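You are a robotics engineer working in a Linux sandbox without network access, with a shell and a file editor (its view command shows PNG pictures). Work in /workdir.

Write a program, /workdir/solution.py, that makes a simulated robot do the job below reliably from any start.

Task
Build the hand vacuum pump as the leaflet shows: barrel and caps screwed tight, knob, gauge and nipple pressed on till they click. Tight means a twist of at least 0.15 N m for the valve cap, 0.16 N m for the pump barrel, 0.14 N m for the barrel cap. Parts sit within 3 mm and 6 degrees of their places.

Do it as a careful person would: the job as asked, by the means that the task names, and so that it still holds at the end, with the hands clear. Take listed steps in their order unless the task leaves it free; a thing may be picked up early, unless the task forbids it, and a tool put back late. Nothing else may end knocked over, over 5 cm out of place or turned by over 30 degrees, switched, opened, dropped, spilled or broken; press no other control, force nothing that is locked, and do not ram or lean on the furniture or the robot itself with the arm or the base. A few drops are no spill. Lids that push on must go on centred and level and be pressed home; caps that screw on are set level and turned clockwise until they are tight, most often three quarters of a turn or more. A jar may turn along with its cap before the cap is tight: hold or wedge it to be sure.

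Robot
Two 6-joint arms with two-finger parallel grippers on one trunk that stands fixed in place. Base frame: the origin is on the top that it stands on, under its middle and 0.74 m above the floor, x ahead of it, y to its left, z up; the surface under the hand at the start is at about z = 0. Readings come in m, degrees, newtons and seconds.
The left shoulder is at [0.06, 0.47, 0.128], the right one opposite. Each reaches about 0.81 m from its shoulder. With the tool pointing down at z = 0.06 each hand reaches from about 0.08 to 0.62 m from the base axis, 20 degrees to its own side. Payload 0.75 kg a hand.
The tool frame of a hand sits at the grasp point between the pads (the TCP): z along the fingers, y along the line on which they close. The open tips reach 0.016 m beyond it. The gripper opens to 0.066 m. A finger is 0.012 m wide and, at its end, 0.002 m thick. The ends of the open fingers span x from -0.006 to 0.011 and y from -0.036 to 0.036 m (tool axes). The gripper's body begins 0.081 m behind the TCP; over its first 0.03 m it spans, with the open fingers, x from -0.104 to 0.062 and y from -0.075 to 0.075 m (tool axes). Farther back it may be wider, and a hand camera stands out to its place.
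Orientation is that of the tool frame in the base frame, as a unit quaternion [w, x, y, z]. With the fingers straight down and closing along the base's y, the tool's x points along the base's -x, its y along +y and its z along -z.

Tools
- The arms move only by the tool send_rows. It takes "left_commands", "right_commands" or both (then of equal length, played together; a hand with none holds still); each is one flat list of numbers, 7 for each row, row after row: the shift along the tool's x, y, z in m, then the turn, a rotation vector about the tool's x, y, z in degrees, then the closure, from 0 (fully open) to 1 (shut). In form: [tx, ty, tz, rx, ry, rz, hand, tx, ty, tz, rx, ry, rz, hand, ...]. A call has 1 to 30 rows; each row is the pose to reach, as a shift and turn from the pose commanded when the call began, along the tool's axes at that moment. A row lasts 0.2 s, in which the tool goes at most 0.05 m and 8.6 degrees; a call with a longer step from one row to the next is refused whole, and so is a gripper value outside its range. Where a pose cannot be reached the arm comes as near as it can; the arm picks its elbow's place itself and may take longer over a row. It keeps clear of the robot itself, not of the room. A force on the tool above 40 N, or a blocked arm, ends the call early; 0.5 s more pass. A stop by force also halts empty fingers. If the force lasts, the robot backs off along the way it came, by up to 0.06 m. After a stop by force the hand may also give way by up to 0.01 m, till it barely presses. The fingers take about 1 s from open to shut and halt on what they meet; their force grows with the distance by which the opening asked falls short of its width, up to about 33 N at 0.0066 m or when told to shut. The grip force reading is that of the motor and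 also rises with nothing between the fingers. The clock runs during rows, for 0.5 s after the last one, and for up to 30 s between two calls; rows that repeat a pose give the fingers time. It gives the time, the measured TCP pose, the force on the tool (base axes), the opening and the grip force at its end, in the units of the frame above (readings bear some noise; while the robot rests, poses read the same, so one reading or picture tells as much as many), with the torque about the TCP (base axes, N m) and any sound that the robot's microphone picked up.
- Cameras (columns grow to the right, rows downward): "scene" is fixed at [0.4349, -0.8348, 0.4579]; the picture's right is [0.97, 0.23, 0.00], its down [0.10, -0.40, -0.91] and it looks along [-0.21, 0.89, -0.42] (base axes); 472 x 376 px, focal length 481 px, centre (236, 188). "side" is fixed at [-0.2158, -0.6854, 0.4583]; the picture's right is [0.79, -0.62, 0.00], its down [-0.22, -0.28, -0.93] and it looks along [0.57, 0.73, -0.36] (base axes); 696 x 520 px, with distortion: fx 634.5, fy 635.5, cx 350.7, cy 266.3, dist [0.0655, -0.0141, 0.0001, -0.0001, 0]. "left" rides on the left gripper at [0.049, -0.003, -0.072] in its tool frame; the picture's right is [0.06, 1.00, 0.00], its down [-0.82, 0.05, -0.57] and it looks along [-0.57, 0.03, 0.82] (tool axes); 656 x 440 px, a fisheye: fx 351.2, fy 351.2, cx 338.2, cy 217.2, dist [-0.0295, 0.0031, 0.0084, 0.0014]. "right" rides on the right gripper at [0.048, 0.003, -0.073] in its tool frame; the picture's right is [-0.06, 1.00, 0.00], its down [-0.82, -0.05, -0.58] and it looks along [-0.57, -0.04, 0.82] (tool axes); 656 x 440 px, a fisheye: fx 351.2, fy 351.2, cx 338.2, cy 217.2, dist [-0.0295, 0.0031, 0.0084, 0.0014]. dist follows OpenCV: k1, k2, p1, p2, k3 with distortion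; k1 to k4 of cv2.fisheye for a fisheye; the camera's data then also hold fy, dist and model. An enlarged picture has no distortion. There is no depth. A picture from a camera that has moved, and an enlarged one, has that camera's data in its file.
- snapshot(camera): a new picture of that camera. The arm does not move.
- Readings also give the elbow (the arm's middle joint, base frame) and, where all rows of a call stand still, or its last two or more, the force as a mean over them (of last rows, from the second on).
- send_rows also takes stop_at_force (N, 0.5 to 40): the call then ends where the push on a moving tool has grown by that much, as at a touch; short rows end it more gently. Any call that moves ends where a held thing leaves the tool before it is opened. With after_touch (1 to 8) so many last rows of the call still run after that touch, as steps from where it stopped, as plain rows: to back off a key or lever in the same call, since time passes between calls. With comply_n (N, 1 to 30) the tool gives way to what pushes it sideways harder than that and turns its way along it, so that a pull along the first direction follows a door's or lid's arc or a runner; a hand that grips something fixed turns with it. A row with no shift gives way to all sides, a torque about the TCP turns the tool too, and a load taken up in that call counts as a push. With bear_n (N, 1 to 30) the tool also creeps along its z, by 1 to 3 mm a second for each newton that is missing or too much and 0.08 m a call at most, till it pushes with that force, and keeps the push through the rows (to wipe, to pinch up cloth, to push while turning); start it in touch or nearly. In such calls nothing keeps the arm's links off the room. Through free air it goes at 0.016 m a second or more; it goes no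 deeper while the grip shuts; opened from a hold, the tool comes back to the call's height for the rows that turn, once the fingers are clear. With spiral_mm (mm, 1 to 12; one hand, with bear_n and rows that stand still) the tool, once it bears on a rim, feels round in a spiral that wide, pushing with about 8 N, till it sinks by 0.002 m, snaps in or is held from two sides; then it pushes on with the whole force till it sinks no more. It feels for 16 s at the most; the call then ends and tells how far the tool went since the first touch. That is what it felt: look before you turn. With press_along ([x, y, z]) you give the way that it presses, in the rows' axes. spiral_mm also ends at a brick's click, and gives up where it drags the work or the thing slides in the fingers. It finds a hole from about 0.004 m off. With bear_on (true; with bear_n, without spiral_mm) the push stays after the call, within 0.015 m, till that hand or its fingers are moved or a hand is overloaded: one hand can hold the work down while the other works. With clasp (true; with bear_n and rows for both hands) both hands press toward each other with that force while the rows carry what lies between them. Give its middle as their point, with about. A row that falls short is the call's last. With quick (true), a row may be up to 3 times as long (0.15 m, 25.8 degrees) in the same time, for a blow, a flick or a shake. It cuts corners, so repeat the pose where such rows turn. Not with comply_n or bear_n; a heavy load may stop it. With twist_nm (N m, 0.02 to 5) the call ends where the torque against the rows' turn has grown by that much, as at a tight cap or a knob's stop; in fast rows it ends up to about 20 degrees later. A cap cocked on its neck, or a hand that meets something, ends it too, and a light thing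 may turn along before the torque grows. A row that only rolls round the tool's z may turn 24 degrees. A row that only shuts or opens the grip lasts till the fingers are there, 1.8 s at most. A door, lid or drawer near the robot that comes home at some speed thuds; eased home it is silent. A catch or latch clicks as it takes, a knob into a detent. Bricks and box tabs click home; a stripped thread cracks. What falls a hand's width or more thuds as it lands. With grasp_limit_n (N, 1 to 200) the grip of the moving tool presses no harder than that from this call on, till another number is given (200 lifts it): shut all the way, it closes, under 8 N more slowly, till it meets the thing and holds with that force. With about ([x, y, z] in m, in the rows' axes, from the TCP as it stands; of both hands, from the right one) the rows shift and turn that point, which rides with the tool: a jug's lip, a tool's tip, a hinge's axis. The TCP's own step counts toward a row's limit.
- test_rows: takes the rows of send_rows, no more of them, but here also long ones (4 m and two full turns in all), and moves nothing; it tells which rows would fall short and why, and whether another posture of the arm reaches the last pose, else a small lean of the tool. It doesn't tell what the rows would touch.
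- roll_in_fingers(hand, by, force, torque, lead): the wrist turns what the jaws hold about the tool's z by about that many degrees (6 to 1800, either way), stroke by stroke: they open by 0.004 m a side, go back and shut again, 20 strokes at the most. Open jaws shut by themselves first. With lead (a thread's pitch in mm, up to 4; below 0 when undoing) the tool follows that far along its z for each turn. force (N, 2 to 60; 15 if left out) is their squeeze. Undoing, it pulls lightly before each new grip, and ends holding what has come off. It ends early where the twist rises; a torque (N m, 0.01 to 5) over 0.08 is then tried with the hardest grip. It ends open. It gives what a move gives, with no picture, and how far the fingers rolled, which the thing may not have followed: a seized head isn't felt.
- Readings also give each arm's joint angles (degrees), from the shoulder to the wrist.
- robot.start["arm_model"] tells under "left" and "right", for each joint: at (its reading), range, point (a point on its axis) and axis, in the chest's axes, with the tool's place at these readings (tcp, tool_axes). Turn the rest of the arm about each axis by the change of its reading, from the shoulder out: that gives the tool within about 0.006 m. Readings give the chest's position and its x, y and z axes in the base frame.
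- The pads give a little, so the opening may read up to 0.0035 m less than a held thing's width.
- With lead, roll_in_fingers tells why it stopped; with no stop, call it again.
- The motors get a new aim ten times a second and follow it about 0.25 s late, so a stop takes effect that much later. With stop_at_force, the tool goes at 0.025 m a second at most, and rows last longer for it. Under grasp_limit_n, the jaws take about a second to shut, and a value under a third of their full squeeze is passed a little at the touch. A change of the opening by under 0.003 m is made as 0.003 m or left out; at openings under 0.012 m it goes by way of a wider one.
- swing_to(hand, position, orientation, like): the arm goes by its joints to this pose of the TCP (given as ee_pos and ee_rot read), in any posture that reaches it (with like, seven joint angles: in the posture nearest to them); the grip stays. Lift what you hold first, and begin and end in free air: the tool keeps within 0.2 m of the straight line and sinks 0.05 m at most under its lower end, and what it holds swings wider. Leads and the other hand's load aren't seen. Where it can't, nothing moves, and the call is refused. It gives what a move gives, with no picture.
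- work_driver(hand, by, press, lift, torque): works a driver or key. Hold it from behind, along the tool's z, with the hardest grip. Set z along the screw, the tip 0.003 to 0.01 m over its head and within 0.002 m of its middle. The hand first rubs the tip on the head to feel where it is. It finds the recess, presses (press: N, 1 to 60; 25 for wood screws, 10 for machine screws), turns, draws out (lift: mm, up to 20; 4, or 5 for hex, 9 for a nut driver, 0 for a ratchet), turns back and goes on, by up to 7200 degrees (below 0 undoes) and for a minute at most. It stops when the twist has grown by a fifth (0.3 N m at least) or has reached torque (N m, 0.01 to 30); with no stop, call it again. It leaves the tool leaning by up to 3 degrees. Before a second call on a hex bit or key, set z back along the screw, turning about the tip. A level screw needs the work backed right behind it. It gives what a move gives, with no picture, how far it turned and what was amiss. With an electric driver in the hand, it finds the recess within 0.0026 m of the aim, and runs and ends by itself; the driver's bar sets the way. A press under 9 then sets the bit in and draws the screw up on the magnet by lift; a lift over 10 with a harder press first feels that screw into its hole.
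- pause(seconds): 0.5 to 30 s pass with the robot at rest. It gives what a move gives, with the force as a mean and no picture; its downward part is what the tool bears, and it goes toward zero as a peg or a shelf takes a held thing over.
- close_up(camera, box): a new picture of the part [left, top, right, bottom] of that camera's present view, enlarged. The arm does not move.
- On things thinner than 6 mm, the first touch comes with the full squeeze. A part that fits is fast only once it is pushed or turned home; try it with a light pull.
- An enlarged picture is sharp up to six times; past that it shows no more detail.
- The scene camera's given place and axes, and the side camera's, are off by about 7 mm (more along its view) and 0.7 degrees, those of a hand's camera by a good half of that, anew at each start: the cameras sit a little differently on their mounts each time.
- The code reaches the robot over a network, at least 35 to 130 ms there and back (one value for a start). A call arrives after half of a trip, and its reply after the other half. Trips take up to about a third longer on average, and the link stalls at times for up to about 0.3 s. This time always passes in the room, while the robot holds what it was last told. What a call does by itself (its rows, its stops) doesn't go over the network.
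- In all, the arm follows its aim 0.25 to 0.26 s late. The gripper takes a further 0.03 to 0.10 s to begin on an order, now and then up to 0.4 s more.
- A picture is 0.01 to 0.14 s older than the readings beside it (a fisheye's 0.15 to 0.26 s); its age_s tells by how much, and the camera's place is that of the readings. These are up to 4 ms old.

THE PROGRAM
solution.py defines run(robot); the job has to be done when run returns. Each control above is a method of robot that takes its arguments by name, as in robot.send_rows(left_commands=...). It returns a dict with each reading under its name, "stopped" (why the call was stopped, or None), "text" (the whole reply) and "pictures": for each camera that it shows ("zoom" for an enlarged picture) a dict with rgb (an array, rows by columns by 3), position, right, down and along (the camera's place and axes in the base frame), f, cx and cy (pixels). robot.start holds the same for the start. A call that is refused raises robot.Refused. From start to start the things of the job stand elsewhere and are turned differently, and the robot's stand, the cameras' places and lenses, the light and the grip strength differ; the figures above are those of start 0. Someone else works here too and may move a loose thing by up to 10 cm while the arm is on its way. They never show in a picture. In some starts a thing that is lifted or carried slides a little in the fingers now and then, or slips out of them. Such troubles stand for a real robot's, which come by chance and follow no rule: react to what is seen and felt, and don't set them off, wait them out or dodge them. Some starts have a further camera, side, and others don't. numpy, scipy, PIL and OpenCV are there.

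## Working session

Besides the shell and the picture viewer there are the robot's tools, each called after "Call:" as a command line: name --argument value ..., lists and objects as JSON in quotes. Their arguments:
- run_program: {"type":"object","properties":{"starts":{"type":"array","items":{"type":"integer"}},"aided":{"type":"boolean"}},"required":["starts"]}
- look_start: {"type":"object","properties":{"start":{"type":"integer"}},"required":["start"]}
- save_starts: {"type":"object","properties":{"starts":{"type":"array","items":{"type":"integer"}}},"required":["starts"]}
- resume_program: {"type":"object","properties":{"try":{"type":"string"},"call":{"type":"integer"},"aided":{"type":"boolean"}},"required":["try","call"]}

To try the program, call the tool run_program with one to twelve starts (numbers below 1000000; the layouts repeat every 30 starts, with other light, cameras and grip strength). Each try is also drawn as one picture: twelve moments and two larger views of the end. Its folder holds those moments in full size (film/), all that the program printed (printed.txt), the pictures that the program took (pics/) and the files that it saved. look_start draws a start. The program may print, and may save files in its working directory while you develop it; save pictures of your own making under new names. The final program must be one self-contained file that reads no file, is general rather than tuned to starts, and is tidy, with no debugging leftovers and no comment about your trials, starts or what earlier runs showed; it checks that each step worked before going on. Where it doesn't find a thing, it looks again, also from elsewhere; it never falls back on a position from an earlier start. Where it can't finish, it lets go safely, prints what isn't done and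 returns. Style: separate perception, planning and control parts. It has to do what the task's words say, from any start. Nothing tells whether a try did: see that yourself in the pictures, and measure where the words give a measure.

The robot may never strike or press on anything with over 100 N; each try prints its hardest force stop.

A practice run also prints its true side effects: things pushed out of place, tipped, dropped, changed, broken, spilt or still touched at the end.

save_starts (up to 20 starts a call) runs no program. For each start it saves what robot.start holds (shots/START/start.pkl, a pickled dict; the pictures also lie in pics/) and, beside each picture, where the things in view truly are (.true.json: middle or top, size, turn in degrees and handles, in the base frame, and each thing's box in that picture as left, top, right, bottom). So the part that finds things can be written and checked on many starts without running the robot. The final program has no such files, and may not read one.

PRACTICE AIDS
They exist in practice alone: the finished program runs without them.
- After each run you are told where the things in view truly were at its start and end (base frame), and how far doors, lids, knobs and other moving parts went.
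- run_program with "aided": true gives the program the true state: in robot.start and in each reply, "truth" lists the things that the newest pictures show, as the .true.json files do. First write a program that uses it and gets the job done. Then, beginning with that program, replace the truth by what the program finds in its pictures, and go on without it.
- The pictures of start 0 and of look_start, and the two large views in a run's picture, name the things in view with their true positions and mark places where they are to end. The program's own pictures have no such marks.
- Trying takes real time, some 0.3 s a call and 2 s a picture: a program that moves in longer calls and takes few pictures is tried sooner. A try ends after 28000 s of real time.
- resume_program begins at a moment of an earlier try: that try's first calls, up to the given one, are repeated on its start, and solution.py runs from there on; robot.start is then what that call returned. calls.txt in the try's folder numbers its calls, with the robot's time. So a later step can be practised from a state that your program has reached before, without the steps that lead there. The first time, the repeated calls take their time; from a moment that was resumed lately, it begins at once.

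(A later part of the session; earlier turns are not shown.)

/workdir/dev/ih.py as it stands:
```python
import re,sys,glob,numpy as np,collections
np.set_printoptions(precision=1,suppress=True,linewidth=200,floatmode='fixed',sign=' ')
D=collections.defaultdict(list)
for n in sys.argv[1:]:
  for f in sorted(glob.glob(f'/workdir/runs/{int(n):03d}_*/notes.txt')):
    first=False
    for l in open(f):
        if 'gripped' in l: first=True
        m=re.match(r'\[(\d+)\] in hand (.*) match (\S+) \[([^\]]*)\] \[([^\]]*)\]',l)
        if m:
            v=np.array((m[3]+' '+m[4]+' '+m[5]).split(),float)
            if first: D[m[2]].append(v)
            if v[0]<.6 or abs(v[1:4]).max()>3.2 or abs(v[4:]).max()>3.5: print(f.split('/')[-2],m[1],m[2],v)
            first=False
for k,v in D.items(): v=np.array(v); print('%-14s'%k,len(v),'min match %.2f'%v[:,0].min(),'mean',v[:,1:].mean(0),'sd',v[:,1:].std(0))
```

Call:
run_program --starts '[60,62,77,78,88,89,70,72,84,86,66,69]' --aided true

```text
start 60: the program ran to its end; ended at 1242 s after 794 calls; force stops 0; side effects: none; picture: runs/029_start60/film.png
truly, at the start (base frame, m): pump foot middle [0.449, -0.039, 0.018], turned 88.0 degrees; air filter middle [0.261, 0.16, 0.017], turned -91.0 degrees; inlet valve middle [0.349, 0.157, 0.017], turned -91.0 degrees; outlet valve middle [0.437, 0.155, 0.017], turned -91.0 degrees; piston spring middle [0.27, -0.232, 0.025], turned -90.0 degrees; piston middle [0.446, -0.232, 0.041], turned -90.0 degrees; valve cap middle [0.303, 0.365, 0.015], turned 157.0 degrees; valve cap middle [0.351, 0.253, 0.019], turned -91.0 degrees; pump barrel middle [0.446, -0.328, 0.049], turned -90.0 degrees; barrel cap middle [0.358, -0.328, 0.014], turned -90.0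 degrees; pump knob middle [0.358, -0.232, 0.021], turned -90.0 degrees; vacuum gauge middle [0.27, -0.328, 0.019], turned -90.0 degrees; hose nipple middle [0.439, 0.251, 0.021], turned -91.0 degrees; pump valve tray middle [0.362, 0.205, 0.006], turned -91.0 degrees; hand pump leaflet middle [0.627, 0.26, 0.133], turned -90.0 degrees; pump barrel tray middle [0.37, -0.28, 0.006], turned -90.0 degrees
truly, at the end (base frame, m): pump foot middle [0.449, -0.039, 0.018], turned 88.0 degrees; air filter middle [0.43, -0.039, 0.031], turned -59.0 degrees; outlet valve middle [0.429, 0.029, 0.031], turned -134.0 degrees; piston spring middle [0.43, -0.039, 0.055], turned -136.0 degrees; piston middle [0.43, -0.039, 0.113], turned -91.0 degrees; valve cap middle [0.429, 0.029, 0.034], turned 84.0 degrees; valve cap middle [0.424, -0.106, 0.034], turned -87.0 degrees; pump barrel middle [0.43, -0.039, 0.063], turned -83.0 degrees; barrel cap middle [0.43, -0.039, 0.106], turned -101.0 degrees; pump knob middle [0.43, -0.039, 0.153], turned -76.0 degrees; vacuum gauge middle [0.488, -0.001, 0.039], turned -91.0 degrees; hose nipple middle [0.485, -0.079, 0.042], turned -99.0 degrees; dishcloth middle [0.323, -0.62, 0.018], its own corners [[0.313, -0.533, 0.003], [0.255, -0.656, 0.001], [0.365, -0.716, 0.001], [0.408, -0.506, 0.001]], 29% lying open; pump barrel tray middle [0.37, -0.28, 0.006], turned -90.0 degrees; pump valve tray middle [0.362, 0.205, 0.006], turned -91.0 degrees; hand pump leaflet middle [0.627, 0.26, 0.133], turned -90.0 degrees

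start 62: the program ran to its end; ended at 289 s after 252 calls; force stops 0; side effects: pump inlet is still touched; picture: runs/029_start62/film.png
truly, at the start (base frame, m): pump foot middle [0.381, -0.114, 0.018], turned 57.0 degrees; air filter middle [0.27, 0.092, 0.017], turned -90.0 degrees; inlet valve middle [0.358, 0.092, 0.017], turned -90.0 degrees; outlet valve middle [0.446, 0.092, 0.017], turned -90.0 degrees; piston spring middle [0.27, -0.332, 0.025], turned -90.0 degrees; piston middle [0.446, -0.332, 0.041], turned -90.0 degrees; valve cap middle [0.248, 0.278, 0.015], turned 17.0 degrees; valve cap middle [0.358, 0.188, 0.019], turned -90.0 degrees; pump barrel middle [0.446, -0.428, 0.049], turned -90.0 degrees; barrel cap middle [0.358, -0.428, 0.014], turned -90.0 degrees; pump knob middle [0.358, -0.332, 0.021], turned -90.0 degrees; vacuum gauge middle [0.27, -0.428, 0.019], turned -90.0 degrees; hose nipple middle [0.446, 0.188, 0.021], turned -90.0 degrees; pump valve tray middle [0.37, 0.14, 0.006], turned -90.0 degrees; hand pump leaflet middle [0.627, 0.16, 0.133], turned -90.0 degrees; pump barrel tray middle [0.37, -0.38, 0.006], turned -90.0 degrees
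truly, at the end (base frame, m): pump foot middle [0.381, -0.114, 0.018], turned 57.0 degrees; air filter middle [0.27, 0.092, 0.017], turned -90.0 degrees; inlet valve middle [0.324, -0.158, 0.047], turned -89.0 degrees; outlet valve middle [0.446, 0.092, 0.017], turned -90.0 degrees; piston spring middle [0.27, -0.332, 0.025], turned -90.0 degrees; piston middle [0.446, -0.332, 0.041], turned -90.0 degrees; valve cap middle [0.248, 0.278, 0.015], turned 17.0 degrees; valve cap middle [0.358, 0.188, 0.019], turned -90.0 degrees; pump barrel middle [0.446, -0.428, 0.049], turned -90.0 degrees; barrel cap middle [0.358, -0.428, 0.014], turned -90.0 degrees; pump knob middle [0.358, -0.332, 0.021], turned -90.0 degrees; vacuum gauge middle [0.27, -0.428, 0.019], turned -90.0 degrees; hose nipple middle [0.446, 0.188, 0.021], turned -90.0 degrees; pump barrel tray middle [0.37, -0.38, 0.006], turned -90.0 degrees; pump valve tray middle [0.37, 0.14, 0.006], turned -90.0 degrees; hand pump leaflet middle [0.627, 0.16, 0.133], turned -90.0 degrees
CRASH

start 77: the program ran to its end; ended at 599 s after 403 calls; force stops 0; side effects: none; picture: runs/029_start77/film.png
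truly, at the start (base frame, m): pump foot middle [0.38, -0.007, 0.018], turned 106.0 degrees; air filter middle [0.217, 0.191, 0.017], turned -90.0 degrees; inlet valve middle [0.305, 0.191, 0.017], turned -90.0 degrees; outlet valve middle [0.393, 0.191, 0.017], turned -90.0 degrees; piston spring middle [0.22, -0.232, 0.025], turned -90.0 degrees; piston middle [0.396, -0.232, 0.041], turned -90.0 degrees; valve cap middle [0.194, 0.281, 0.019], turned 143.0 degrees; valve cap middle [0.305, 0.287, 0.019], turned -90.0 degrees; pump barrel middle [0.396, -0.328, 0.049], turned -90.0 degrees; barrel cap middle [0.308, -0.328, 0.014], turned -90.0 degrees; pump knob middle [0.308, -0.232, 0.021], turned -90.0 degrees; vacuum gauge middle [0.22, -0.328, 0.019], turned -90.0 degrees; hose nipple middle [0.393, 0.287, 0.021], turned -90.0 degrees; hand pump leaflet middle [0.577, 0.26, 0.133], turned -90.0 degrees; pump valve tray middle [0.317, 0.239, 0.006], turned -90.0 degrees; pump barrel tray middle [0.32, -0.28, 0.006], turned -90.0 degrees
truly, at the end (base frame, m): pump foot middle [0.38, -0.007, 0.018], turned 106.0 degrees; air filter middle [0.361, -0.013, 0.031], turned -59.0 degrees; inlet valve middle [0.377, -0.079, 0.031], turned -52.0 degrees; outlet valve middle [0.338, 0.052, 0.031], turned -107.0 degrees; piston spring middle [0.361, -0.013, 0.055], turned -126.0 degrees; piston middle [0.396, -0.232, 0.041], turned -90.0 degrees; valve cap middle [0.338, 0.052, 0.034], turned 106.0 degrees; valve cap middle [0.377, -0.078, 0.034], turned -35.0 degrees; pump barrel middle [0.365, -0.149, 0.036], turned -5.0 degrees; barrel cap middle [0.308, -0.328, 0.014], turned -90.0 degrees; pump knob middle [0.308, -0.232, 0.021], turned -90.0 degrees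; vacuum gauge middle [0.22, -0.328, 0.019], turned -90.0 degrees; hose nipple middle [0.393, 0.287, 0.021], turned -90.0 degrees; pump barrel tray middle [0.32, -0.28, 0.006], turned -90.0 degrees; pump valve tray middle [0.317, 0.239, 0.006], turned -90.0 degrees; hand pump leaflet middle [0.577, 0.26, 0.133], turned -90.0 degrees
CRASH

start 78: the program ran to its end; ended at 1071 s after 710 calls; force stops 0; side effects: none; picture: runs/029_start78/film.png
truly, at the start (base frame, m): pump foot middle [0.325, -0.05, 0.018], turned 117.0 degrees; air filter middle [0.263, 0.145, 0.017], turned -88.0 degrees; inlet valve middle [0.351, 0.148, 0.017], turned -88.0 degrees; outlet valve middle [0.439, 0.15, 0.017], turned -88.0 degrees; piston spring middle [0.27, -0.282, 0.025], turned -90.0 degrees; piston middle [0.446, -0.282, 0.041], turned -90.0 degrees; valve cap middle [0.23, 0.247, 0.019], turned -32.0 degrees; valve cap middle [0.349, 0.244, 0.019], turned -88.0 degrees; pump barrel middle [0.446, -0.378, 0.049], turned -90.0 degrees; barrel cap middle [0.358, -0.378, 0.014], turned -90.0 degrees; pump knob middle [0.358, -0.282, 0.021], turned -90.0 degrees; vacuum gauge middle [0.27, -0.378, 0.019], turned -90.0 degrees; hose nipple middle [0.437, 0.246, 0.021], turned -88.0 degrees; pump valve tray middle [0.362, 0.196, 0.006], turned -88.0 degrees; pump barrel tray middle [0.37, -0.33, 0.006], turned -90.0 degrees; hand pump leaflet middle [0.627, 0.21, 0.133], turned -90.0 degrees
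truly, at the end (base frame, m): pump foot middle [0.325, -0.05, 0.018], turned 117.0 degrees; air filter middle [0.308, -0.059, 0.031], turned -87.0 degrees; inlet valve middle [0.336, -0.12, 0.031], turned 71.0 degrees; outlet valve middle [0.274, 0.0, 0.031], turned -106.0 degrees; piston spring middle [0.308, -0.059, 0.055], turned -106.0 degrees; piston middle [0.308, -0.058, 0.113], turned -78.0 degrees; valve cap middle [0.274, 0.0, 0.034], turned -66.0 degrees; valve cap middle [0.336, -0.121, 0.034], turned -1.0 degrees; pump barrel middle [0.308, -0.058, 0.063], turned -47.0 degrees; barrel cap middle [0.308, -0.058, 0.106], turned -92.0 degrees; pump knob middle [0.308, -0.058, 0.153], turned -81.0 degrees; vacuum gauge middle [0.34, 0.003, 0.039], turned 7.0 degrees; hose nipple middle [0.375, -0.067, 0.042], turned -136.0 degrees; pump barrel tray middle [0.37, -0.33, 0.006], turned -90.0 degrees; dishcloth middle [0.323, -0.67, 0.018], its own corners [[0.313, -0.583, 0.003], [0.255, -0.706, 0.001], [0.365, -0.766, 0.001], [0.408, -0.556, 0.001]], 29% lying open; pump valve tray middle [0.362, 0.196, 0.006], turned -88.0 degrees

start 88: the program ran to its end; ended at 1102 s after 789 calls; force stops 0; side effects: none; picture: runs/029_start88/film.png
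truly, at the start (base frame, m): pump foot middle [0.274, -0.054, 0.018], turned 55.0 degrees; air filter middle [0.199, 0.156, 0.017], turned -94.0 degrees; inlet valve middle [0.287, 0.149, 0.017], turned -94.0 degrees; outlet valve middle [0.374, 0.143, 0.017], turned -94.0 degrees; piston spring middle [0.216, -0.285, 0.025], turned -89.0 degrees; piston middle [0.392, -0.283, 0.041], turned -89.0 degrees; valve cap middle [0.128, 0.197, 0.015], turned -89.0 degrees; valve cap middle [0.294, 0.245, 0.019], turned -94.0 degrees; pump barrel middle [0.393, -0.379, 0.049], turned -89.0 degrees; barrel cap middle [0.305, -0.38, 0.014], turned -89.0 degrees; pump knob middle [0.304, -0.284, 0.021], turned -89.0 degrees; vacuum gauge middle [0.217, -0.381, 0.019], turned -89.0 degrees; hose nipple middle [0.382, 0.238, 0.021], turned -94.0 degrees; pump valve tray middle [0.302, 0.196, 0.006], turned -94.0 degrees; hand pump leaflet middle [0.579, 0.216, 0.133], turned -89.0 degrees; pump barrel tray middle [0.316, -0.332, 0.006], turned -89.0 degrees
truly, at the end (base frame, m): pump foot middle [0.274, -0.054, 0.018], turned 55.0 degrees; air filter middle [0.258, -0.044, 0.031], turned -106.0 degrees; inlet valve middle [0.217, -0.097, 0.031], turned -81.0 degrees; outlet valve middle [0.293, 0.015, 0.031], turned -162.0 degrees; piston spring middle [0.258, -0.043, 0.055], turned -123.0 degrees; piston middle [0.258, -0.043, 0.113], turned -88.0 degrees; valve cap middle [0.216, -0.097, 0.034], turned -29.0 degrees; valve cap middle [0.293, 0.015, 0.034], turned 152.0 degrees; pump barrel middle [0.258, -0.043, 0.063], turned -98.0 degrees; barrel cap middle [0.258, -0.043, 0.106], turned -83.0 degrees; pump knob middle [0.258, -0.043, 0.153], turned -92.0 degrees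; vacuum gauge middle [0.327, -0.042, 0.039], turned -134.0 degrees; hose nipple middle [0.283, -0.106, 0.042], turned -31.0 degrees; pump barrel tray middle [0.316, -0.332, 0.006], turned -89.0 degrees; dishcloth middle [0.272, -0.671, 0.018], its own corners [[0.263, -0.583, 0.003], [0.205, -0.706, 0.001], [0.315, -0.766, 0.001], [0.358, -0.557, 0.001]], 29% lying open; pump valve tray middle [0.302, 0.196, 0.006], turned -94.0 degrees

start 89: the program ran to its end; ended at 1048 s after 724 calls; force stops 0; side effects: none; picture: runs/029_start89/film.png
truly, at the start (base frame, m): pump foot middle [0.323, -0.003, 0.018], turned 111.0 degrees; air filter middle [0.203, 0.204, 0.017], turned -93.0 degrees; inlet valve middle [0.291, 0.198, 0.017], turned -93.0 degrees; outlet valve middle [0.379, 0.193, 0.017], turned -93.0 degrees; piston spring middle [0.22, -0.232, 0.025], turned -90.0 degrees; piston middle [0.396, -0.232, 0.041], turned -90.0 degrees; valve cap middle [0.184, 0.266, 0.019], turned -7.0 degrees; valve cap middle [0.297, 0.294, 0.019], turned -93.0 degrees; pump barrel middle [0.396, -0.328, 0.049], turned -90.0 degrees; barrel cap middle [0.308, -0.328, 0.014], turned -90.0 degrees; pump knob middle [0.308, -0.232, 0.021], turned -90.0 degrees; vacuum gauge middle [0.22, -0.328, 0.019], turned -90.0 degrees; hose nipple middle [0.385, 0.289, 0.021], turned -93.0 degrees; pump valve tray middle [0.306, 0.245, 0.006], turned -93.0 degrees; pump barrel tray middle [0.32, -0.28, 0.006], turned -90.0 degrees; hand pump leaflet middle [0.581, 0.247, 0.133], turned -91.0 degrees
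truly, at the end (base frame, m): pump foot middle [0.322, -0.003, 0.018], turned 111.0 degrees; air filter middle [0.304, -0.01, 0.031], turned -106.0 degrees; inlet valve middle [0.326, -0.075, 0.031], turned 52.0 degrees; outlet valve middle [0.277, 0.052, 0.031], turned -106.0 degrees; piston spring middle [0.304, -0.01, 0.055], turned -113.0 degrees; piston middle [0.305, -0.01, 0.113], turned -74.0 degrees; valve cap middle [0.276, 0.052, 0.034], turned -83.0 degrees; valve cap middle [0.325, -0.075, 0.034], turned 9.0 degrees; pump barrel middle [0.305, -0.01, 0.063], turned -51.0 degrees; barrel cap middle [0.305, -0.01, 0.106], turned -120.0 degrees; pump knob middle [0.305, -0.01, 0.153], turned -82.0 degrees; vacuum gauge middle [0.342, 0.048, 0.039], turned -49.0 degrees; hose nipple middle [0.371, -0.025, 0.042], turned -152.0 degrees; dishcloth middle [0.272, -0.621, 0.018], its own corners [[0.263, -0.533, 0.003], [0.205, -0.656, 0.001], [0.315, -0.716, 0.001], [0.358, -0.507, 0.001]], 29% lying open; pump barrel tray middle [0.32, -0.28, 0.006], turned -90.0 degrees; pump valve tray middle [0.306, 0.245, 0.006], turned -93.0 degrees

start 70: the program ran to its end; ended at 73 s after 51 calls; force stops 0; side effects: none; picture: runs/029_start70/film.png
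truly, at the start (base frame, m): pump foot middle [0.344, -0.006, 0.018], turned -7.0 degrees; air filter middle [0.267, 0.214, 0.017], turned -90.0 degrees; inlet valve middle [0.355, 0.213, 0.017], turned -90.0 degrees; outlet valve middle [0.443, 0.213, 0.017], turned -90.0 degrees; piston spring middle [0.27, -0.182, 0.025], turned -90.0 degrees; piston middle [0.446, -0.182, 0.041], turned -90.0 degrees; valve cap middle [0.326, 0.462, 0.015], turned -173.0 degrees; valve cap middle [0.356, 0.309, 0.019], turned -90.0 degrees; pump barrel middle [0.446, -0.278, 0.049], turned -90.0 degrees; barrel cap middle [0.358, -0.278, 0.014], turned -90.0 degrees; pump knob middle [0.358, -0.182, 0.021], turned -90.0 degrees; vacuum gauge middle [0.27, -0.278, 0.019], turned -90.0 degrees; hose nipple middle [0.444, 0.309, 0.021], turned -90.0 degrees; pump barrel tray middle [0.37, -0.23, 0.006], turned -90.0 degrees; pump valve tray middle [0.368, 0.261, 0.006], turned -90.0 degrees; hand pump leaflet middle [0.627, 0.31, 0.133], turned -90.0 degrees
truly, at the end (base frame, m): pump foot middle [0.344, -0.006, 0.018], turned -7.0 degrees; air filter middle [0.267, 0.214, 0.017], turned -90.0 degrees; inlet valve middle [0.355, 0.213, 0.017], turned -90.0 degrees; outlet valve middle [0.443, 0.213, 0.017], turned -90.0 degrees; piston spring middle [0.27, -0.182, 0.025], turned -90.0 degrees; piston middle [0.446, -0.182, 0.041], turned -90.0 degrees; valve cap middle [0.326, 0.462, 0.015], turned -173.0 degrees; valve cap middle [0.356, 0.309, 0.019], turned -90.0 degrees; pump barrel middle [0.446, -0.278, 0.049], turned -90.0 degrees; barrel cap middle [0.358, -0.278, 0.014], turned -90.0 degrees; pump knob middle [0.358, -0.182, 0.021], turned -90.0 degrees; vacuum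 gauge middle [0.27, -0.278, 0.019], turned -90.0 degrees; hose nipple middle [0.444, 0.309, 0.021], turned -90.0 degrees; dishcloth middle [0.323, -0.57, 0.018], its own corners [[0.313, -0.483, 0.003], [0.255, -0.606, 0.001], [0.365, -0.666, 0.001], [0.408, -0.456, 0.001]], 29% lying open; pump valve tray middle [0.368, 0.261, 0.006], turned -90.0 degrees; pump barrel tray middle [0.37, -0.23, 0.006], turned -90.0 degrees
CRASH

start 72: the program ran to its end; ended at 1144 s after 757 calls; force stops 0; side effects: none; picture: runs/029_start72/film.png
truly, at the start (base frame, m): pump foot middle [0.329, -0.02, 0.018], turned -6.0 degrees; air filter middle [0.255, 0.175, 0.017], turned -88.0 degrees; inlet valve middle [0.343, 0.178, 0.017], turned -88.0 degrees; outlet valve middle [0.431, 0.181, 0.017], turned -88.0 degrees; piston spring middle [0.27, -0.232, 0.025], turned -90.0 degrees; piston middle [0.446, -0.232, 0.041], turned -90.0 degrees; valve cap middle [0.253, 0.385, 0.015], turned -54.0 degrees; valve cap middle [0.34, 0.274, 0.019], turned -88.0 degrees; pump barrel middle [0.446, -0.328, 0.049], turned -90.0 degrees; barrel cap middle [0.358, -0.328, 0.014], turned -90.0 degrees; pump knob middle [0.358, -0.232, 0.021], turned -90.0 degrees; vacuum gauge middle [0.27, -0.328, 0.019], turned -90.0 degrees; hose nipple middle [0.428, 0.277, 0.021], turned -88.0 degrees; pump barrel tray middle [0.37, -0.28, 0.006], turned -90.0 degrees; pump valve tray middle [0.353, 0.227, 0.006], turned -88.0 degrees; hand pump leaflet middle [0.632, 0.268, 0.133], turned -91.0 degrees
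truly, at the end (base frame, m): pump foot middle [0.329, -0.02, 0.018], turned -6.0 degrees; air filter middle [0.331, -0.002, 0.031], turned -142.0 degrees; inlet valve middle [0.264, 0.009, 0.031], turned -68.0 degrees; outlet valve middle [0.399, -0.005, 0.031], turned -126.0 degrees; piston spring middle [0.331, -0.002, 0.055], turned -88.0 degrees; piston middle [0.331, -0.001, 0.113], turned -75.0 degrees; valve cap middle [0.399, -0.004, 0.034], turned -132.0 degrees; valve cap middle [0.264, 0.01, 0.034], turned -87.0 degrees; pump barrel middle [0.331, -0.001, 0.063], turned -68.0 degrees; barrel cap middle [0.331, -0.001, 0.106], turned -81.0 degrees; pump knob middle [0.331, -0.001, 0.153], turned -80.0 degrees; vacuum gauge middle [0.365, -0.061, 0.039], turned 168.0 degrees; hose nipple middle [0.288, -0.053, 0.042], turned 177.0 degrees; dishcloth middle [0.323, -0.62, 0.018], its own corners [[0.313, -0.533, 0.003], [0.255, -0.656, 0.001], [0.365, -0.716, 0.001], [0.408, -0.506, 0.001]], 29% lying open; pump barrel tray middle [0.37, -0.28, 0.006], turned -90.0 degrees; pump valve tray middle [0.353, 0.227, 0.006], turned -88.0 degrees

start 84: the program ran to its end; ended at 1098 s after 719 calls; force stops 0; side effects: none; picture: runs/029_start84/film.png
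truly, at the start (base frame, m): pump foot middle [0.401, -0.051, 0.018], turned -88.0 degrees; air filter middle [0.22, 0.192, 0.017], turned -90.0 degrees; inlet valve middle [0.308, 0.192, 0.017], turned -90.0 degrees; outlet valve middle [0.396, 0.192, 0.017], turned -90.0 degrees; piston spring middle [0.212, -0.239, 0.025], turned -89.0 degrees; piston middle [0.388, -0.237, 0.041], turned -89.0 degrees; valve cap middle [0.225, 0.243, 0.019], turned 60.0 degrees; valve cap middle [0.308, 0.288, 0.019], turned -90.0 degrees; pump barrel middle [0.389, -0.333, 0.049], turned -89.0 degrees; barrel cap middle [0.301, -0.334, 0.014], turned -89.0 degrees; pump knob middle [0.3, -0.238, 0.021], turned -89.0 degrees; vacuum gauge middle [0.213, -0.335, 0.019], turned -89.0 degrees; hose nipple middle [0.396, 0.288, 0.021], turned -90.0 degrees; pump valve tray middle [0.32, 0.24, 0.006], turned -90.0 degrees; hand pump leaflet middle [0.577, 0.26, 0.133], turned -90.0 degrees; pump barrel tray middle [0.313, -0.286, 0.006], turned -89.0 degrees
truly, at the end (base frame, m): pump foot middle [0.401, -0.051, 0.018], turned -88.0 degrees; air filter middle [0.419, -0.051, 0.031], turned -54.0 degrees; inlet valve middle [0.422, 0.017, 0.031], turned -121.0 degrees; outlet valve middle [0.427, -0.118, 0.031], turned -151.0 degrees; piston spring middle [0.419, -0.051, 0.055], turned -95.0 degrees; piston middle [0.42, -0.051, 0.113], turned -75.0 degrees; valve cap middle [0.422, 0.018, 0.034], turned 24.0 degrees; valve cap middle [0.426, -0.118, 0.034], turned -102.0 degrees; pump barrel middle [0.42, -0.051, 0.063], turned -81.0 degrees; barrel cap middle [0.42, -0.051, 0.106], turned -11.0 degrees; pump knob middle [0.42, -0.051, 0.153], turned -64.0 degrees; vacuum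 gauge middle [0.365, -0.092, 0.039], turned 70.0 degrees; hose nipple middle [0.363, -0.015, 0.042], turned -180.0 degrees; dishcloth middle [0.273, -0.62, 0.018], its own corners [[0.263, -0.533, 0.003], [0.205, -0.656, 0.001], [0.315, -0.716, 0.001], [0.358, -0.506, 0.001]], 29% lying open; pump barrel tray middle [0.313, -0.286, 0.006], turned -89.0 degrees; pump valve tray middle [0.32, 0.24, 0.006], turned -90.0 degrees

start 86: the program ran to its end; ended at 1114 s after 726 calls; force stops 0; side effects: none; picture: runs/029_start86/film.png
truly, at the start (base frame, m): pump foot middle [0.376, -0.064, 0.018], turned -104.0 degrees; air filter middle [0.22, 0.142, 0.017], turned -90.0 degrees; inlet valve middle [0.308, 0.142, 0.017], turned -90.0 degrees; outlet valve middle [0.396, 0.142, 0.017], turned -90.0 degrees; piston spring middle [0.22, -0.282, 0.025], turned -90.0 degrees; piston middle [0.396, -0.282, 0.041], turned -90.0 degrees; valve cap middle [0.123, 0.195, 0.015], turned 169.0 degrees; valve cap middle [0.308, 0.238, 0.019], turned -90.0 degrees; pump barrel middle [0.396, -0.378, 0.049], turned -90.0 degrees; barrel cap middle [0.308, -0.378, 0.014], turned -90.0 degrees; pump knob middle [0.308, -0.282, 0.021], turned -90.0 degrees; vacuum gauge middle [0.22, -0.378, 0.019], turned -90.0 degrees; hose nipple middle [0.396, 0.238, 0.021], turned -90.0 degrees; pump valve tray middle [0.32, 0.19, 0.006], turned -90.0 degrees; hand pump leaflet middle [0.577, 0.21, 0.133], turned -90.0 degrees; pump barrel tray middle [0.32, -0.33, 0.006], turned -90.0 degrees
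truly, at the end (base frame, m): pump foot middle [0.375, -0.064, 0.018], turned -104.0 degrees; air filter middle [0.395, -0.068, 0.031], turned -57.0 degrees; inlet valve middle [0.415, -0.004, 0.031], turned -140.0 degrees; outlet valve middle [0.381, -0.135, 0.031], turned -38.0 degrees; piston spring middle [0.394, -0.069, 0.055], turned -100.0 degrees; piston middle [0.394, -0.069, 0.113], turned -1.0 degrees; valve cap middle [0.382, -0.136, 0.034], turned 98.0 degrees; valve cap middle [0.414, -0.004, 0.034], turned -141.0 degrees; pump barrel middle [0.394, -0.069, 0.063], turned -31.0 degrees; barrel cap middle [0.394, -0.069, 0.106], turned -103.0 degrees; pump knob middle [0.394, -0.069, 0.153], turned -97.0 degrees; vacuum gauge middle [0.33, -0.094, 0.039], turned 62.0 degrees; hose nipple middle [0.349, -0.018, 0.042], turned 166.0 degrees; pump barrel tray middle [0.32, -0.33, 0.006], turned -90.0 degrees; dishcloth middle [0.273, -0.67, 0.018], its own corners [[0.263, -0.583, 0.003], [0.205, -0.706, 0.001], [0.315, -0.766, 0.001], [0.358, -0.556, 0.001]], 29% lying open; pump valve tray middle [0.32, 0.19, 0.006], turned -90.0 degrees

start 66: the program ran to its end; ended at 1037 s after 733 calls; force stops 0; side effects: none; picture: runs/029_start66/film.png
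truly, at the start (base frame, m): pump foot middle [0.268, -0.007, 0.018], turned 168.0 degrees; air filter middle [0.207, 0.172, 0.017], turned -85.0 degrees; inlet valve middle [0.295, 0.179, 0.017], turned -85.0 degrees; outlet valve middle [0.383, 0.187, 0.017], turned -85.0 degrees; piston spring middle [0.215, -0.237, 0.025], turned -89.0 degrees; piston middle [0.391, -0.235, 0.041], turned -89.0 degrees; valve cap middle [0.24, 0.388, 0.015], turned -89.0 degrees; valve cap middle [0.287, 0.275, 0.019], turned -85.0 degrees; pump barrel middle [0.392, -0.331, 0.049], turned -89.0 degrees; barrel cap middle [0.304, -0.332, 0.014], turned -89.0 degrees; pump knob middle [0.303, -0.236, 0.021], turned -89.0 degrees; vacuum gauge middle [0.216, -0.333, 0.019], turned -89.0 degrees; hose nipple middle [0.375, 0.282, 0.021], turned -85.0 degrees; hand pump leaflet middle [0.582, 0.233, 0.133], turned -91.0 degrees; pump valve tray middle [0.303, 0.228, 0.006], turned -85.0 degrees; pump barrel tray middle [0.315, -0.284, 0.006], turned -89.0 degrees
truly, at the end (base frame, m): pump foot middle [0.268, -0.007, 0.018], turned 168.0 degrees; air filter middle [0.263, -0.026, 0.031], turned -30.0 degrees; inlet valve middle [0.33, -0.044, 0.031], turned -127.0 degrees; outlet valve middle [0.197, -0.016, 0.031], turned -49.0 degrees; piston spring middle [0.264, -0.026, 0.055], turned -58.0 degrees; piston middle [0.264, -0.026, 0.113], turned -69.0 degrees; valve cap middle [0.197, -0.015, 0.034], turned -100.0 degrees; valve cap middle [0.33, -0.044, 0.034], turned -153.0 degrees; pump barrel middle [0.264, -0.025, 0.063], turned -42.0 degrees; barrel cap middle [0.264, -0.025, 0.106], turned -79.0 degrees; pump knob middle [0.264, -0.026, 0.153], turned -76.0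 degrees; vacuum gauge middle [0.237, 0.038, 0.039], turned 22.0 degrees; hose nipple middle [0.313, 0.021, 0.042], turned 35.0 degrees; dishcloth middle [0.272, -0.621, 0.018], its own corners [[0.263, -0.533, 0.003], [0.205, -0.656, 0.001], [0.315, -0.716, 0.001], [0.358, -0.507, 0.001]], 29% lying open; pump barrel tray middle [0.315, -0.284, 0.006], turned -89.0 degrees; pump valve tray middle [0.303, 0.228, 0.006], turned -85.0 degrees

start 69: the program ran to its end; ended at 1061 s after 730 calls; force stops 0; side effects: none; picture: runs/029_start69/film.png
truly, at the start (base frame, m): pump foot middle [0.326, -0.083, 0.018], turned 4.0 degrees; air filter middle [0.188, 0.199, 0.017], turned -102.0 degrees; inlet valve middle [0.274, 0.181, 0.017], turned -102.0 degrees; outlet valve middle [0.36, 0.163, 0.017], turned -102.0 degrees; piston spring middle [0.22, -0.232, 0.025], turned -90.0 degrees; piston middle [0.396, -0.232, 0.041], turned -90.0 degrees; valve cap middle [0.191, 0.246, 0.019], turned 58.0 degrees; valve cap middle [0.294, 0.275, 0.019], turned -102.0 degrees; pump barrel middle [0.396, -0.328, 0.049], turned -90.0 degrees; barrel cap middle [0.308, -0.328, 0.014], turned -90.0 degrees; pump knob middle [0.308, -0.232, 0.021], turned -90.0 degrees; vacuum gauge middle [0.22, -0.328, 0.019], turned -90.0 degrees; hose nipple middle [0.38, 0.257, 0.021], turned -102.0 degrees; pump valve tray middle [0.296, 0.225, 0.006], turned -102.0 degrees; hand pump leaflet middle [0.583, 0.271, 0.133], turned -91.0 degrees; pump barrel tray middle [0.32, -0.28, 0.006], turned -90.0 degrees
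truly, at the end (base frame, m): pump foot middle [0.326, -0.083, 0.018], turned 4.0 degrees; air filter middle [0.325, -0.064, 0.031], turned -122.0 degrees; inlet valve middle [0.257, -0.064, 0.031], turned -135.0 degrees; outlet valve middle [0.393, -0.055, 0.031], turned -124.0 degrees; piston spring middle [0.325, -0.065, 0.055], turned -133.0 degrees; piston middle [0.325, -0.064, 0.113], turned -77.0 degrees; valve cap middle [0.257, -0.065, 0.034], turned 106.0 degrees; valve cap middle [0.392, -0.055, 0.034], turned -161.0 degrees; pump barrel middle [0.325, -0.064, 0.063], turned -42.0 degrees; barrel cap middle [0.325, -0.064, 0.106], turned -78.0 degrees; pump knob middle [0.325, -0.064, 0.153], turned -75.0 degrees; vacuum gauge middle [0.369, -0.117, 0.039], turned 169.0 degrees; hose nipple middle [0.291, -0.122, 0.042], turned -66.0 degrees; dishcloth middle [0.272, -0.621, 0.018], its own corners [[0.263, -0.533, 0.003], [0.205, -0.656, 0.001], [0.315, -0.716, 0.001], [0.358, -0.507, 0.001]], 29% lying open; pump barrel tray middle [0.32, -0.28, 0.006], turned -90.0 degrees; pump valve tray middle [0.296, 0.225, 0.006], turned -102.0 degrees
```

```bash
cd /workdir; for s in 62 70; do echo == $s; tail -32 runs/029_start$s/notes.txt | cut -c1-170; done
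```

```text
== 62
[242] CAUGHT inlet valve 23.1 rim 31.5 attempt 14 force 8
[243]    glide right [-0.15 -0.30 -1.56] [-0.29 -0.04  0.13] z 61.1 F [-0.90  0.60 -6.90] 
[245] foot right support 0.48 n 508 miss [ 0.12 -0.20 -0.08] [ 0.05  0.07  0.01] surprise 0
[246] in hand inlet valve match 0.86 [-1.75 -0.21  0.18] [-0.06  4.45]
[247]    glide right [ 0.59  0.46  0.02] [-0.25 -0.05  0.43] z 56.9 F [ 4.90  7.30 -1.80] 
[248]    glide right [ 0.79  1.38  2.72] [ 0.39 -0.43 -0.12] z 52.6 F [ 2.30  1.80  3.70] 
[249]    glide right [ 2.08  1.93  7.65] [ 0.82 -0.73 -0.16] z 50.5 F [-2.20 -2.50 10.90] 
[249] lowered inlet valve 23.8 rest 18.0
[250]    press 4 z 50.8 [ 1.68  1.00] F [ 2.90  3.20  5.50] w 13.5 False
[251]    press 8 z 50.7 [ 1.68  0.99] F [ 1.60  0.80  9.70] w 13.5 False
[251] CAUGHT inlet valve 23.9 rim 31.5 attempt 15 force 8
[252]    glide right [-0.89 -0.40 -2.18] [-0.02  0.40  0.01] z 60.6 F [ 0.00  0.70 -6.10] 
[252] TROUBLE the inlet valve didn't go into its place
[252] Traceback (most recent call last):
  File "solution.py", line 1718, in run
    try: _run(_Log(robot))
         ~~~~^^^^^^^^^^^^^
  File "solution.py", line 1675, in run
    builder.build(step)
    ~~~~~~~~~~~~~^^^^^^
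  File "solution.py", line 1658, in build
    arm = self.persist(self.place, step)
  File "solution.py", line 1651, in persist
    return action(*arguments)
  File "solution.py", line 1572, in place
    self.insert(arm, step, transfer.give)
    ~~~~~~~~~~~^^^^^^^^^^^^^^^^^^^^^^^^^^
  File "solution.py", line 1558, in insert
    raise Trouble(f"the {step.part.name} didn't go into its place")
<run_path>.Trouble: the inlet valve didn't go into its place

[252] END real 407 s, cpu 30 s, sim 289.4
== 70
[35] candidate piston spring score 0.75 match 0.83 [ 268.95 -176.80    2.42] TRUE piston spring [-0.00  4.00 -2.00] z 4 tilt 0
[36] candidate air filter score 0.42 match 0.34 [ 496.79 -256.90    3.18] TRUE pump barrel [ 51.00  21.00 -33.00] z 4 tilt 0
[37] move right [ 280.00 -260.00  230.00] az 90 [-0.96  1.62  1.62]
[40] candidate barrel cap score 0.93 match 0.95 [ 360.25 -274.10    0.68] TRUE barrel cap [ 2.00  4.00 -3.00] z 4 tilt 0
[41] candidate vacuum gauge score 0.81 match 0.80 [ 271.36 -275.32    7.31] TRUE vacuum gauge [ 1.00  3.00  3.00] z 4 tilt 0
[42] candidate pump barrel score 0.81 match 0.81 [ 449.84 -272.92    0.96] TRUE pump barrel [ 3.00  5.00 -3.00] z 4 tilt 0
[43] move right [ 280.00 -370.00  230.00] az 90 [-1.13  0.46  0.41]
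[46] candidate air filter score 0.48 match 0.28 [ 240.26 -153.15    2.90] TRUE piston spring [-30.00  29.00  -9.00] z 4 tilt 0
[47] candidate air filter score 0.46 match 0.48 [ 497.30 -323.49    3.57] TRUE pump barrel [ 51.00 -48.00 -33.00] z 4 tilt 0
[48] move right [ 280.00 -480.00  230.00] az 90 [-1.86 -2.83 -0.33]
[51] Traceback (most recent call last):
  File "solution.py", line 1718, in run
    try: _run(_Log(robot))
         ~~~~^^^^^^^^^^^^^
  File "solution.py", line 1673, in run
    builder.watch.survey()
    ~~~~~~~~~~~~~~~~~~~~^^
  File "solution.py", line 1436, in survey
    self.search(self.arms[side])
    ~~~~~~~~~~~^^^^^^^^^^^^^^^^^
  File "solution.py", line 1428, in search
    self.spot_parts(view)
    ~~~~~~~~~~~~~~~^^^^^^
  File "solution.py", line 1422, in spot_parts
    note('candidate', part.name, 'score %.2f match %.2f' % (score, match), body.pose[:3, 3] / MM, nearest_truth(body))  #DEV
                                                                                                  ~~~~~~~~~~~~~^^^^^^
  File "solution.py", line 1727, in nearest_truth
    return 'TRUE %s %s z %.0f tilt %s' % (t['name'], ((body.middle - t['centre']) / MM).round(), t['foot_top_z'][0] / MM, t.get('tilt'))
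                                                                                                 ~^^^^^^^^^^^^^^
KeyError: 'foot_top_z'

[51] END real 132 s, cpu 19 s, sim 71.7
```

```bash
cd /workdir; for s in 77; do echo == $s; grep -n "PLAN pump barrel" runs/029_start$s/notes.txt; awk '/PLAN pump barrel/{p=1} p' runs/029_start$s/notes.txt | cut -c1-170 | grep -v candidate | head -70; done; python3 dev/ih.py 029 | tail -30
```

```text
== 77
292:[386] PLAN pump barrel right cost 0.1 pitch 8 take 22 give 66 None
[386] PLAN pump barrel right cost 0.1 pitch 8 take 22 give 66 None
[388] move right [ 391.12 -337.66  139.83] az 22 [-0.08  1.83  0.29]
[391] confirm pump barrel match 0.88 [-1.44  5.32 -0.78] [ 399.85 -328.27    2.22] tilt 0.5
[392]    glide right [-1.76  0.26  0.15] [ 0.44  0.39  0.47] z 119.4 F [ 1.80 -1.00  3.70] 
[395] confirm pump barrel match 0.86 [ 0.17 -0.06 -0.08] [ 400.03 -328.34    2.14] tilt 0.6
[396]    glide right [-0.99  1.36  0.10] [ 0.53  0.28  0.10] z 108.7 F [ 1.50 -0.40  4.00] 
[397]    glide right [-0.21  0.31  0.24] [ 0.15  0.10  0.15] z 93.0 F [ 1.30 -0.30  3.60] 
[398]    glide right [-0.43  0.50 -0.51] [ 0.09  0.09  0.12] z 80.3 F [ 0.50  0.70  3.70] 
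[399]    glide right [ 0.55 -2.00 -0.65] [-0.12 -0.30 -0.19] z 73.3 F [ 1.90  0.00  3.00] 
[400]    glide right [ 0.06  0.31  0.77] [-0.03 -0.17  0.06] z 69.7 F [-2.30 -2.40  1.70] 
[401] gripped pump barrel 40.8
[402]    glide right [ 0.05 -0.23 -2.24] [-0.06  0.32 -0.06] z 95.1 F [ 0.60  0.20 -6.10] 
[403] send_rows >> stopped in row 9 (right hand): the held thing left the tool; the commanded pose is now the measured one
[403] move right [360.90 -17.18 180.89] az 66 [  15.22 -117.56  -32.62]
[403] TROUBLE the right arm didn't get where it was sent
[403] Traceback (most recent call last):
  File "solution.py", line 1718, in run
    try: _run(_Log(robot))
         ~~~~^^^^^^^^^^^^^
  File "solution.py", line 1675, in run
    builder.build(step)
    ~~~~~~~~~~~~~^^^^^^
  File "solution.py", line 1658, in build
    arm = self.persist(self.place, step)
  File "solution.py", line 1651, in persist
    return action(*arguments)
  File "solution.py", line 1572, in place
    self.insert(arm, step, transfer.give)
    ~~~~~~~~~~~^^^^^^^^^^^^^^^^^^^^^^^^^^
  File "solution.py", line 1542, in insert
    self.arms.move(arm, backed(aim(step.clear + 8 * MM), 30 * MM))
    ~~~~~~~~~~~~~~^^^^^^^^^^^^^^^^^^^^^^^^^^^^^^^^^^^^^^^^^^^^^^^^
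  File "solution.py", line 1339, in move
    self.travel(arm, goal)
    ~~~~~~~~~~~^^^^^^^^^^^
  File "solution.py", line 1327, in travel
    raise Trouble(f"the {arm.side} arm didn't get where it was sent")
<run_path>.Trouble: the right arm didn't get where it was sent

[403] END real 760 s, cpu 49 s, sim 599.1
029_start60 747 vacuum gauge [ 0.5  0.8  0.3 -0.1  0.2  0.1]
029_start62 151 inlet valve [ 0.9 -1.4  0.4  0.5 -0.0  5.4]
029_start62 189 inlet valve [ 0.9 -1.2 -0.0  0.6  0.2  3.9]
029_start62 246 inlet valve [ 0.9 -1.8 -0.2  0.2 -0.1  4.5]
029_start66 687 vacuum gauge [ 0.9  2.5 -0.6 -0.1 -1.9 -7.2]
029_start72 694 vacuum gauge [  0.9   3.9  -0.3   0.7  -1.1 -10.7]
029_start78 662 vacuum gauge [ 0.6 -0.2  0.3  0.8 -0.2 -0.1]
029_start88 695 vacuum gauge [  0.9   5.4   0.4   1.3  -0.8 -12.7]
inlet valve    11 min match 0.84 mean [ 0.2  0.4  0.1 -0.0 -0.0] sd [ 0.5  0.4  0.4  0.0  0.0]
outlet valve   10 min match 0.84 mean [-0.1  0.2  0.6 -0.0 -0.0] sd [ 0.4  0.4  0.6  0.0  0.0]
valve cap      20 min match 0.75 mean [ 0.1  0.4 -0.0  0.0 -0.0] sd [ 0.4  0.3  0.7  0.1  0.0]
air filter     10 min match 0.76 mean [-0.0  0.2 -0.2 -0.0 -0.0] sd [ 0.1  0.4  0.5  0.0  0.0]
piston spring  10 min match 0.63 mean [ 0.5 -0.1 -1.1  0.0 -0.0] sd [ 1.2  0.4  1.0  0.1  0.1]
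pump barrel    9 min match 0.75 mean [ 0.1  0.4  0.1 -0.0 -0.5] sd [ 0.6  0.4  0.3  0.3  0.2]
piston         9 min match 0.73 mean [-0.0  0.5  0.3 -0.0 -0.1] sd [ 0.4  0.6  0.3  0.2  0.1]
barrel cap     9 min match 0.77 mean [ 0.4  0.5  0.3 -0.1 -0.1] sd [ 0.5  0.6  0.3  0.1  0.1]
pump knob      9 min match 0.80 mean [-0.1  0.5  0.5  0.1  0.1] sd [ 0.4  0.7  0.4  0.1  0.1]
hose nipple    12 min match 0.70 mean [ 0.2  0.4  0.1 -0.0 -0.0] sd [ 0.5  0.4  0.6  0.1  0.1]
vacuum gauge   12 min match 0.45 mean [ 0.1  0.4  0.3  0.0  0.1] sd [ 0.8  0.6  0.9  0.1  0.1]
```

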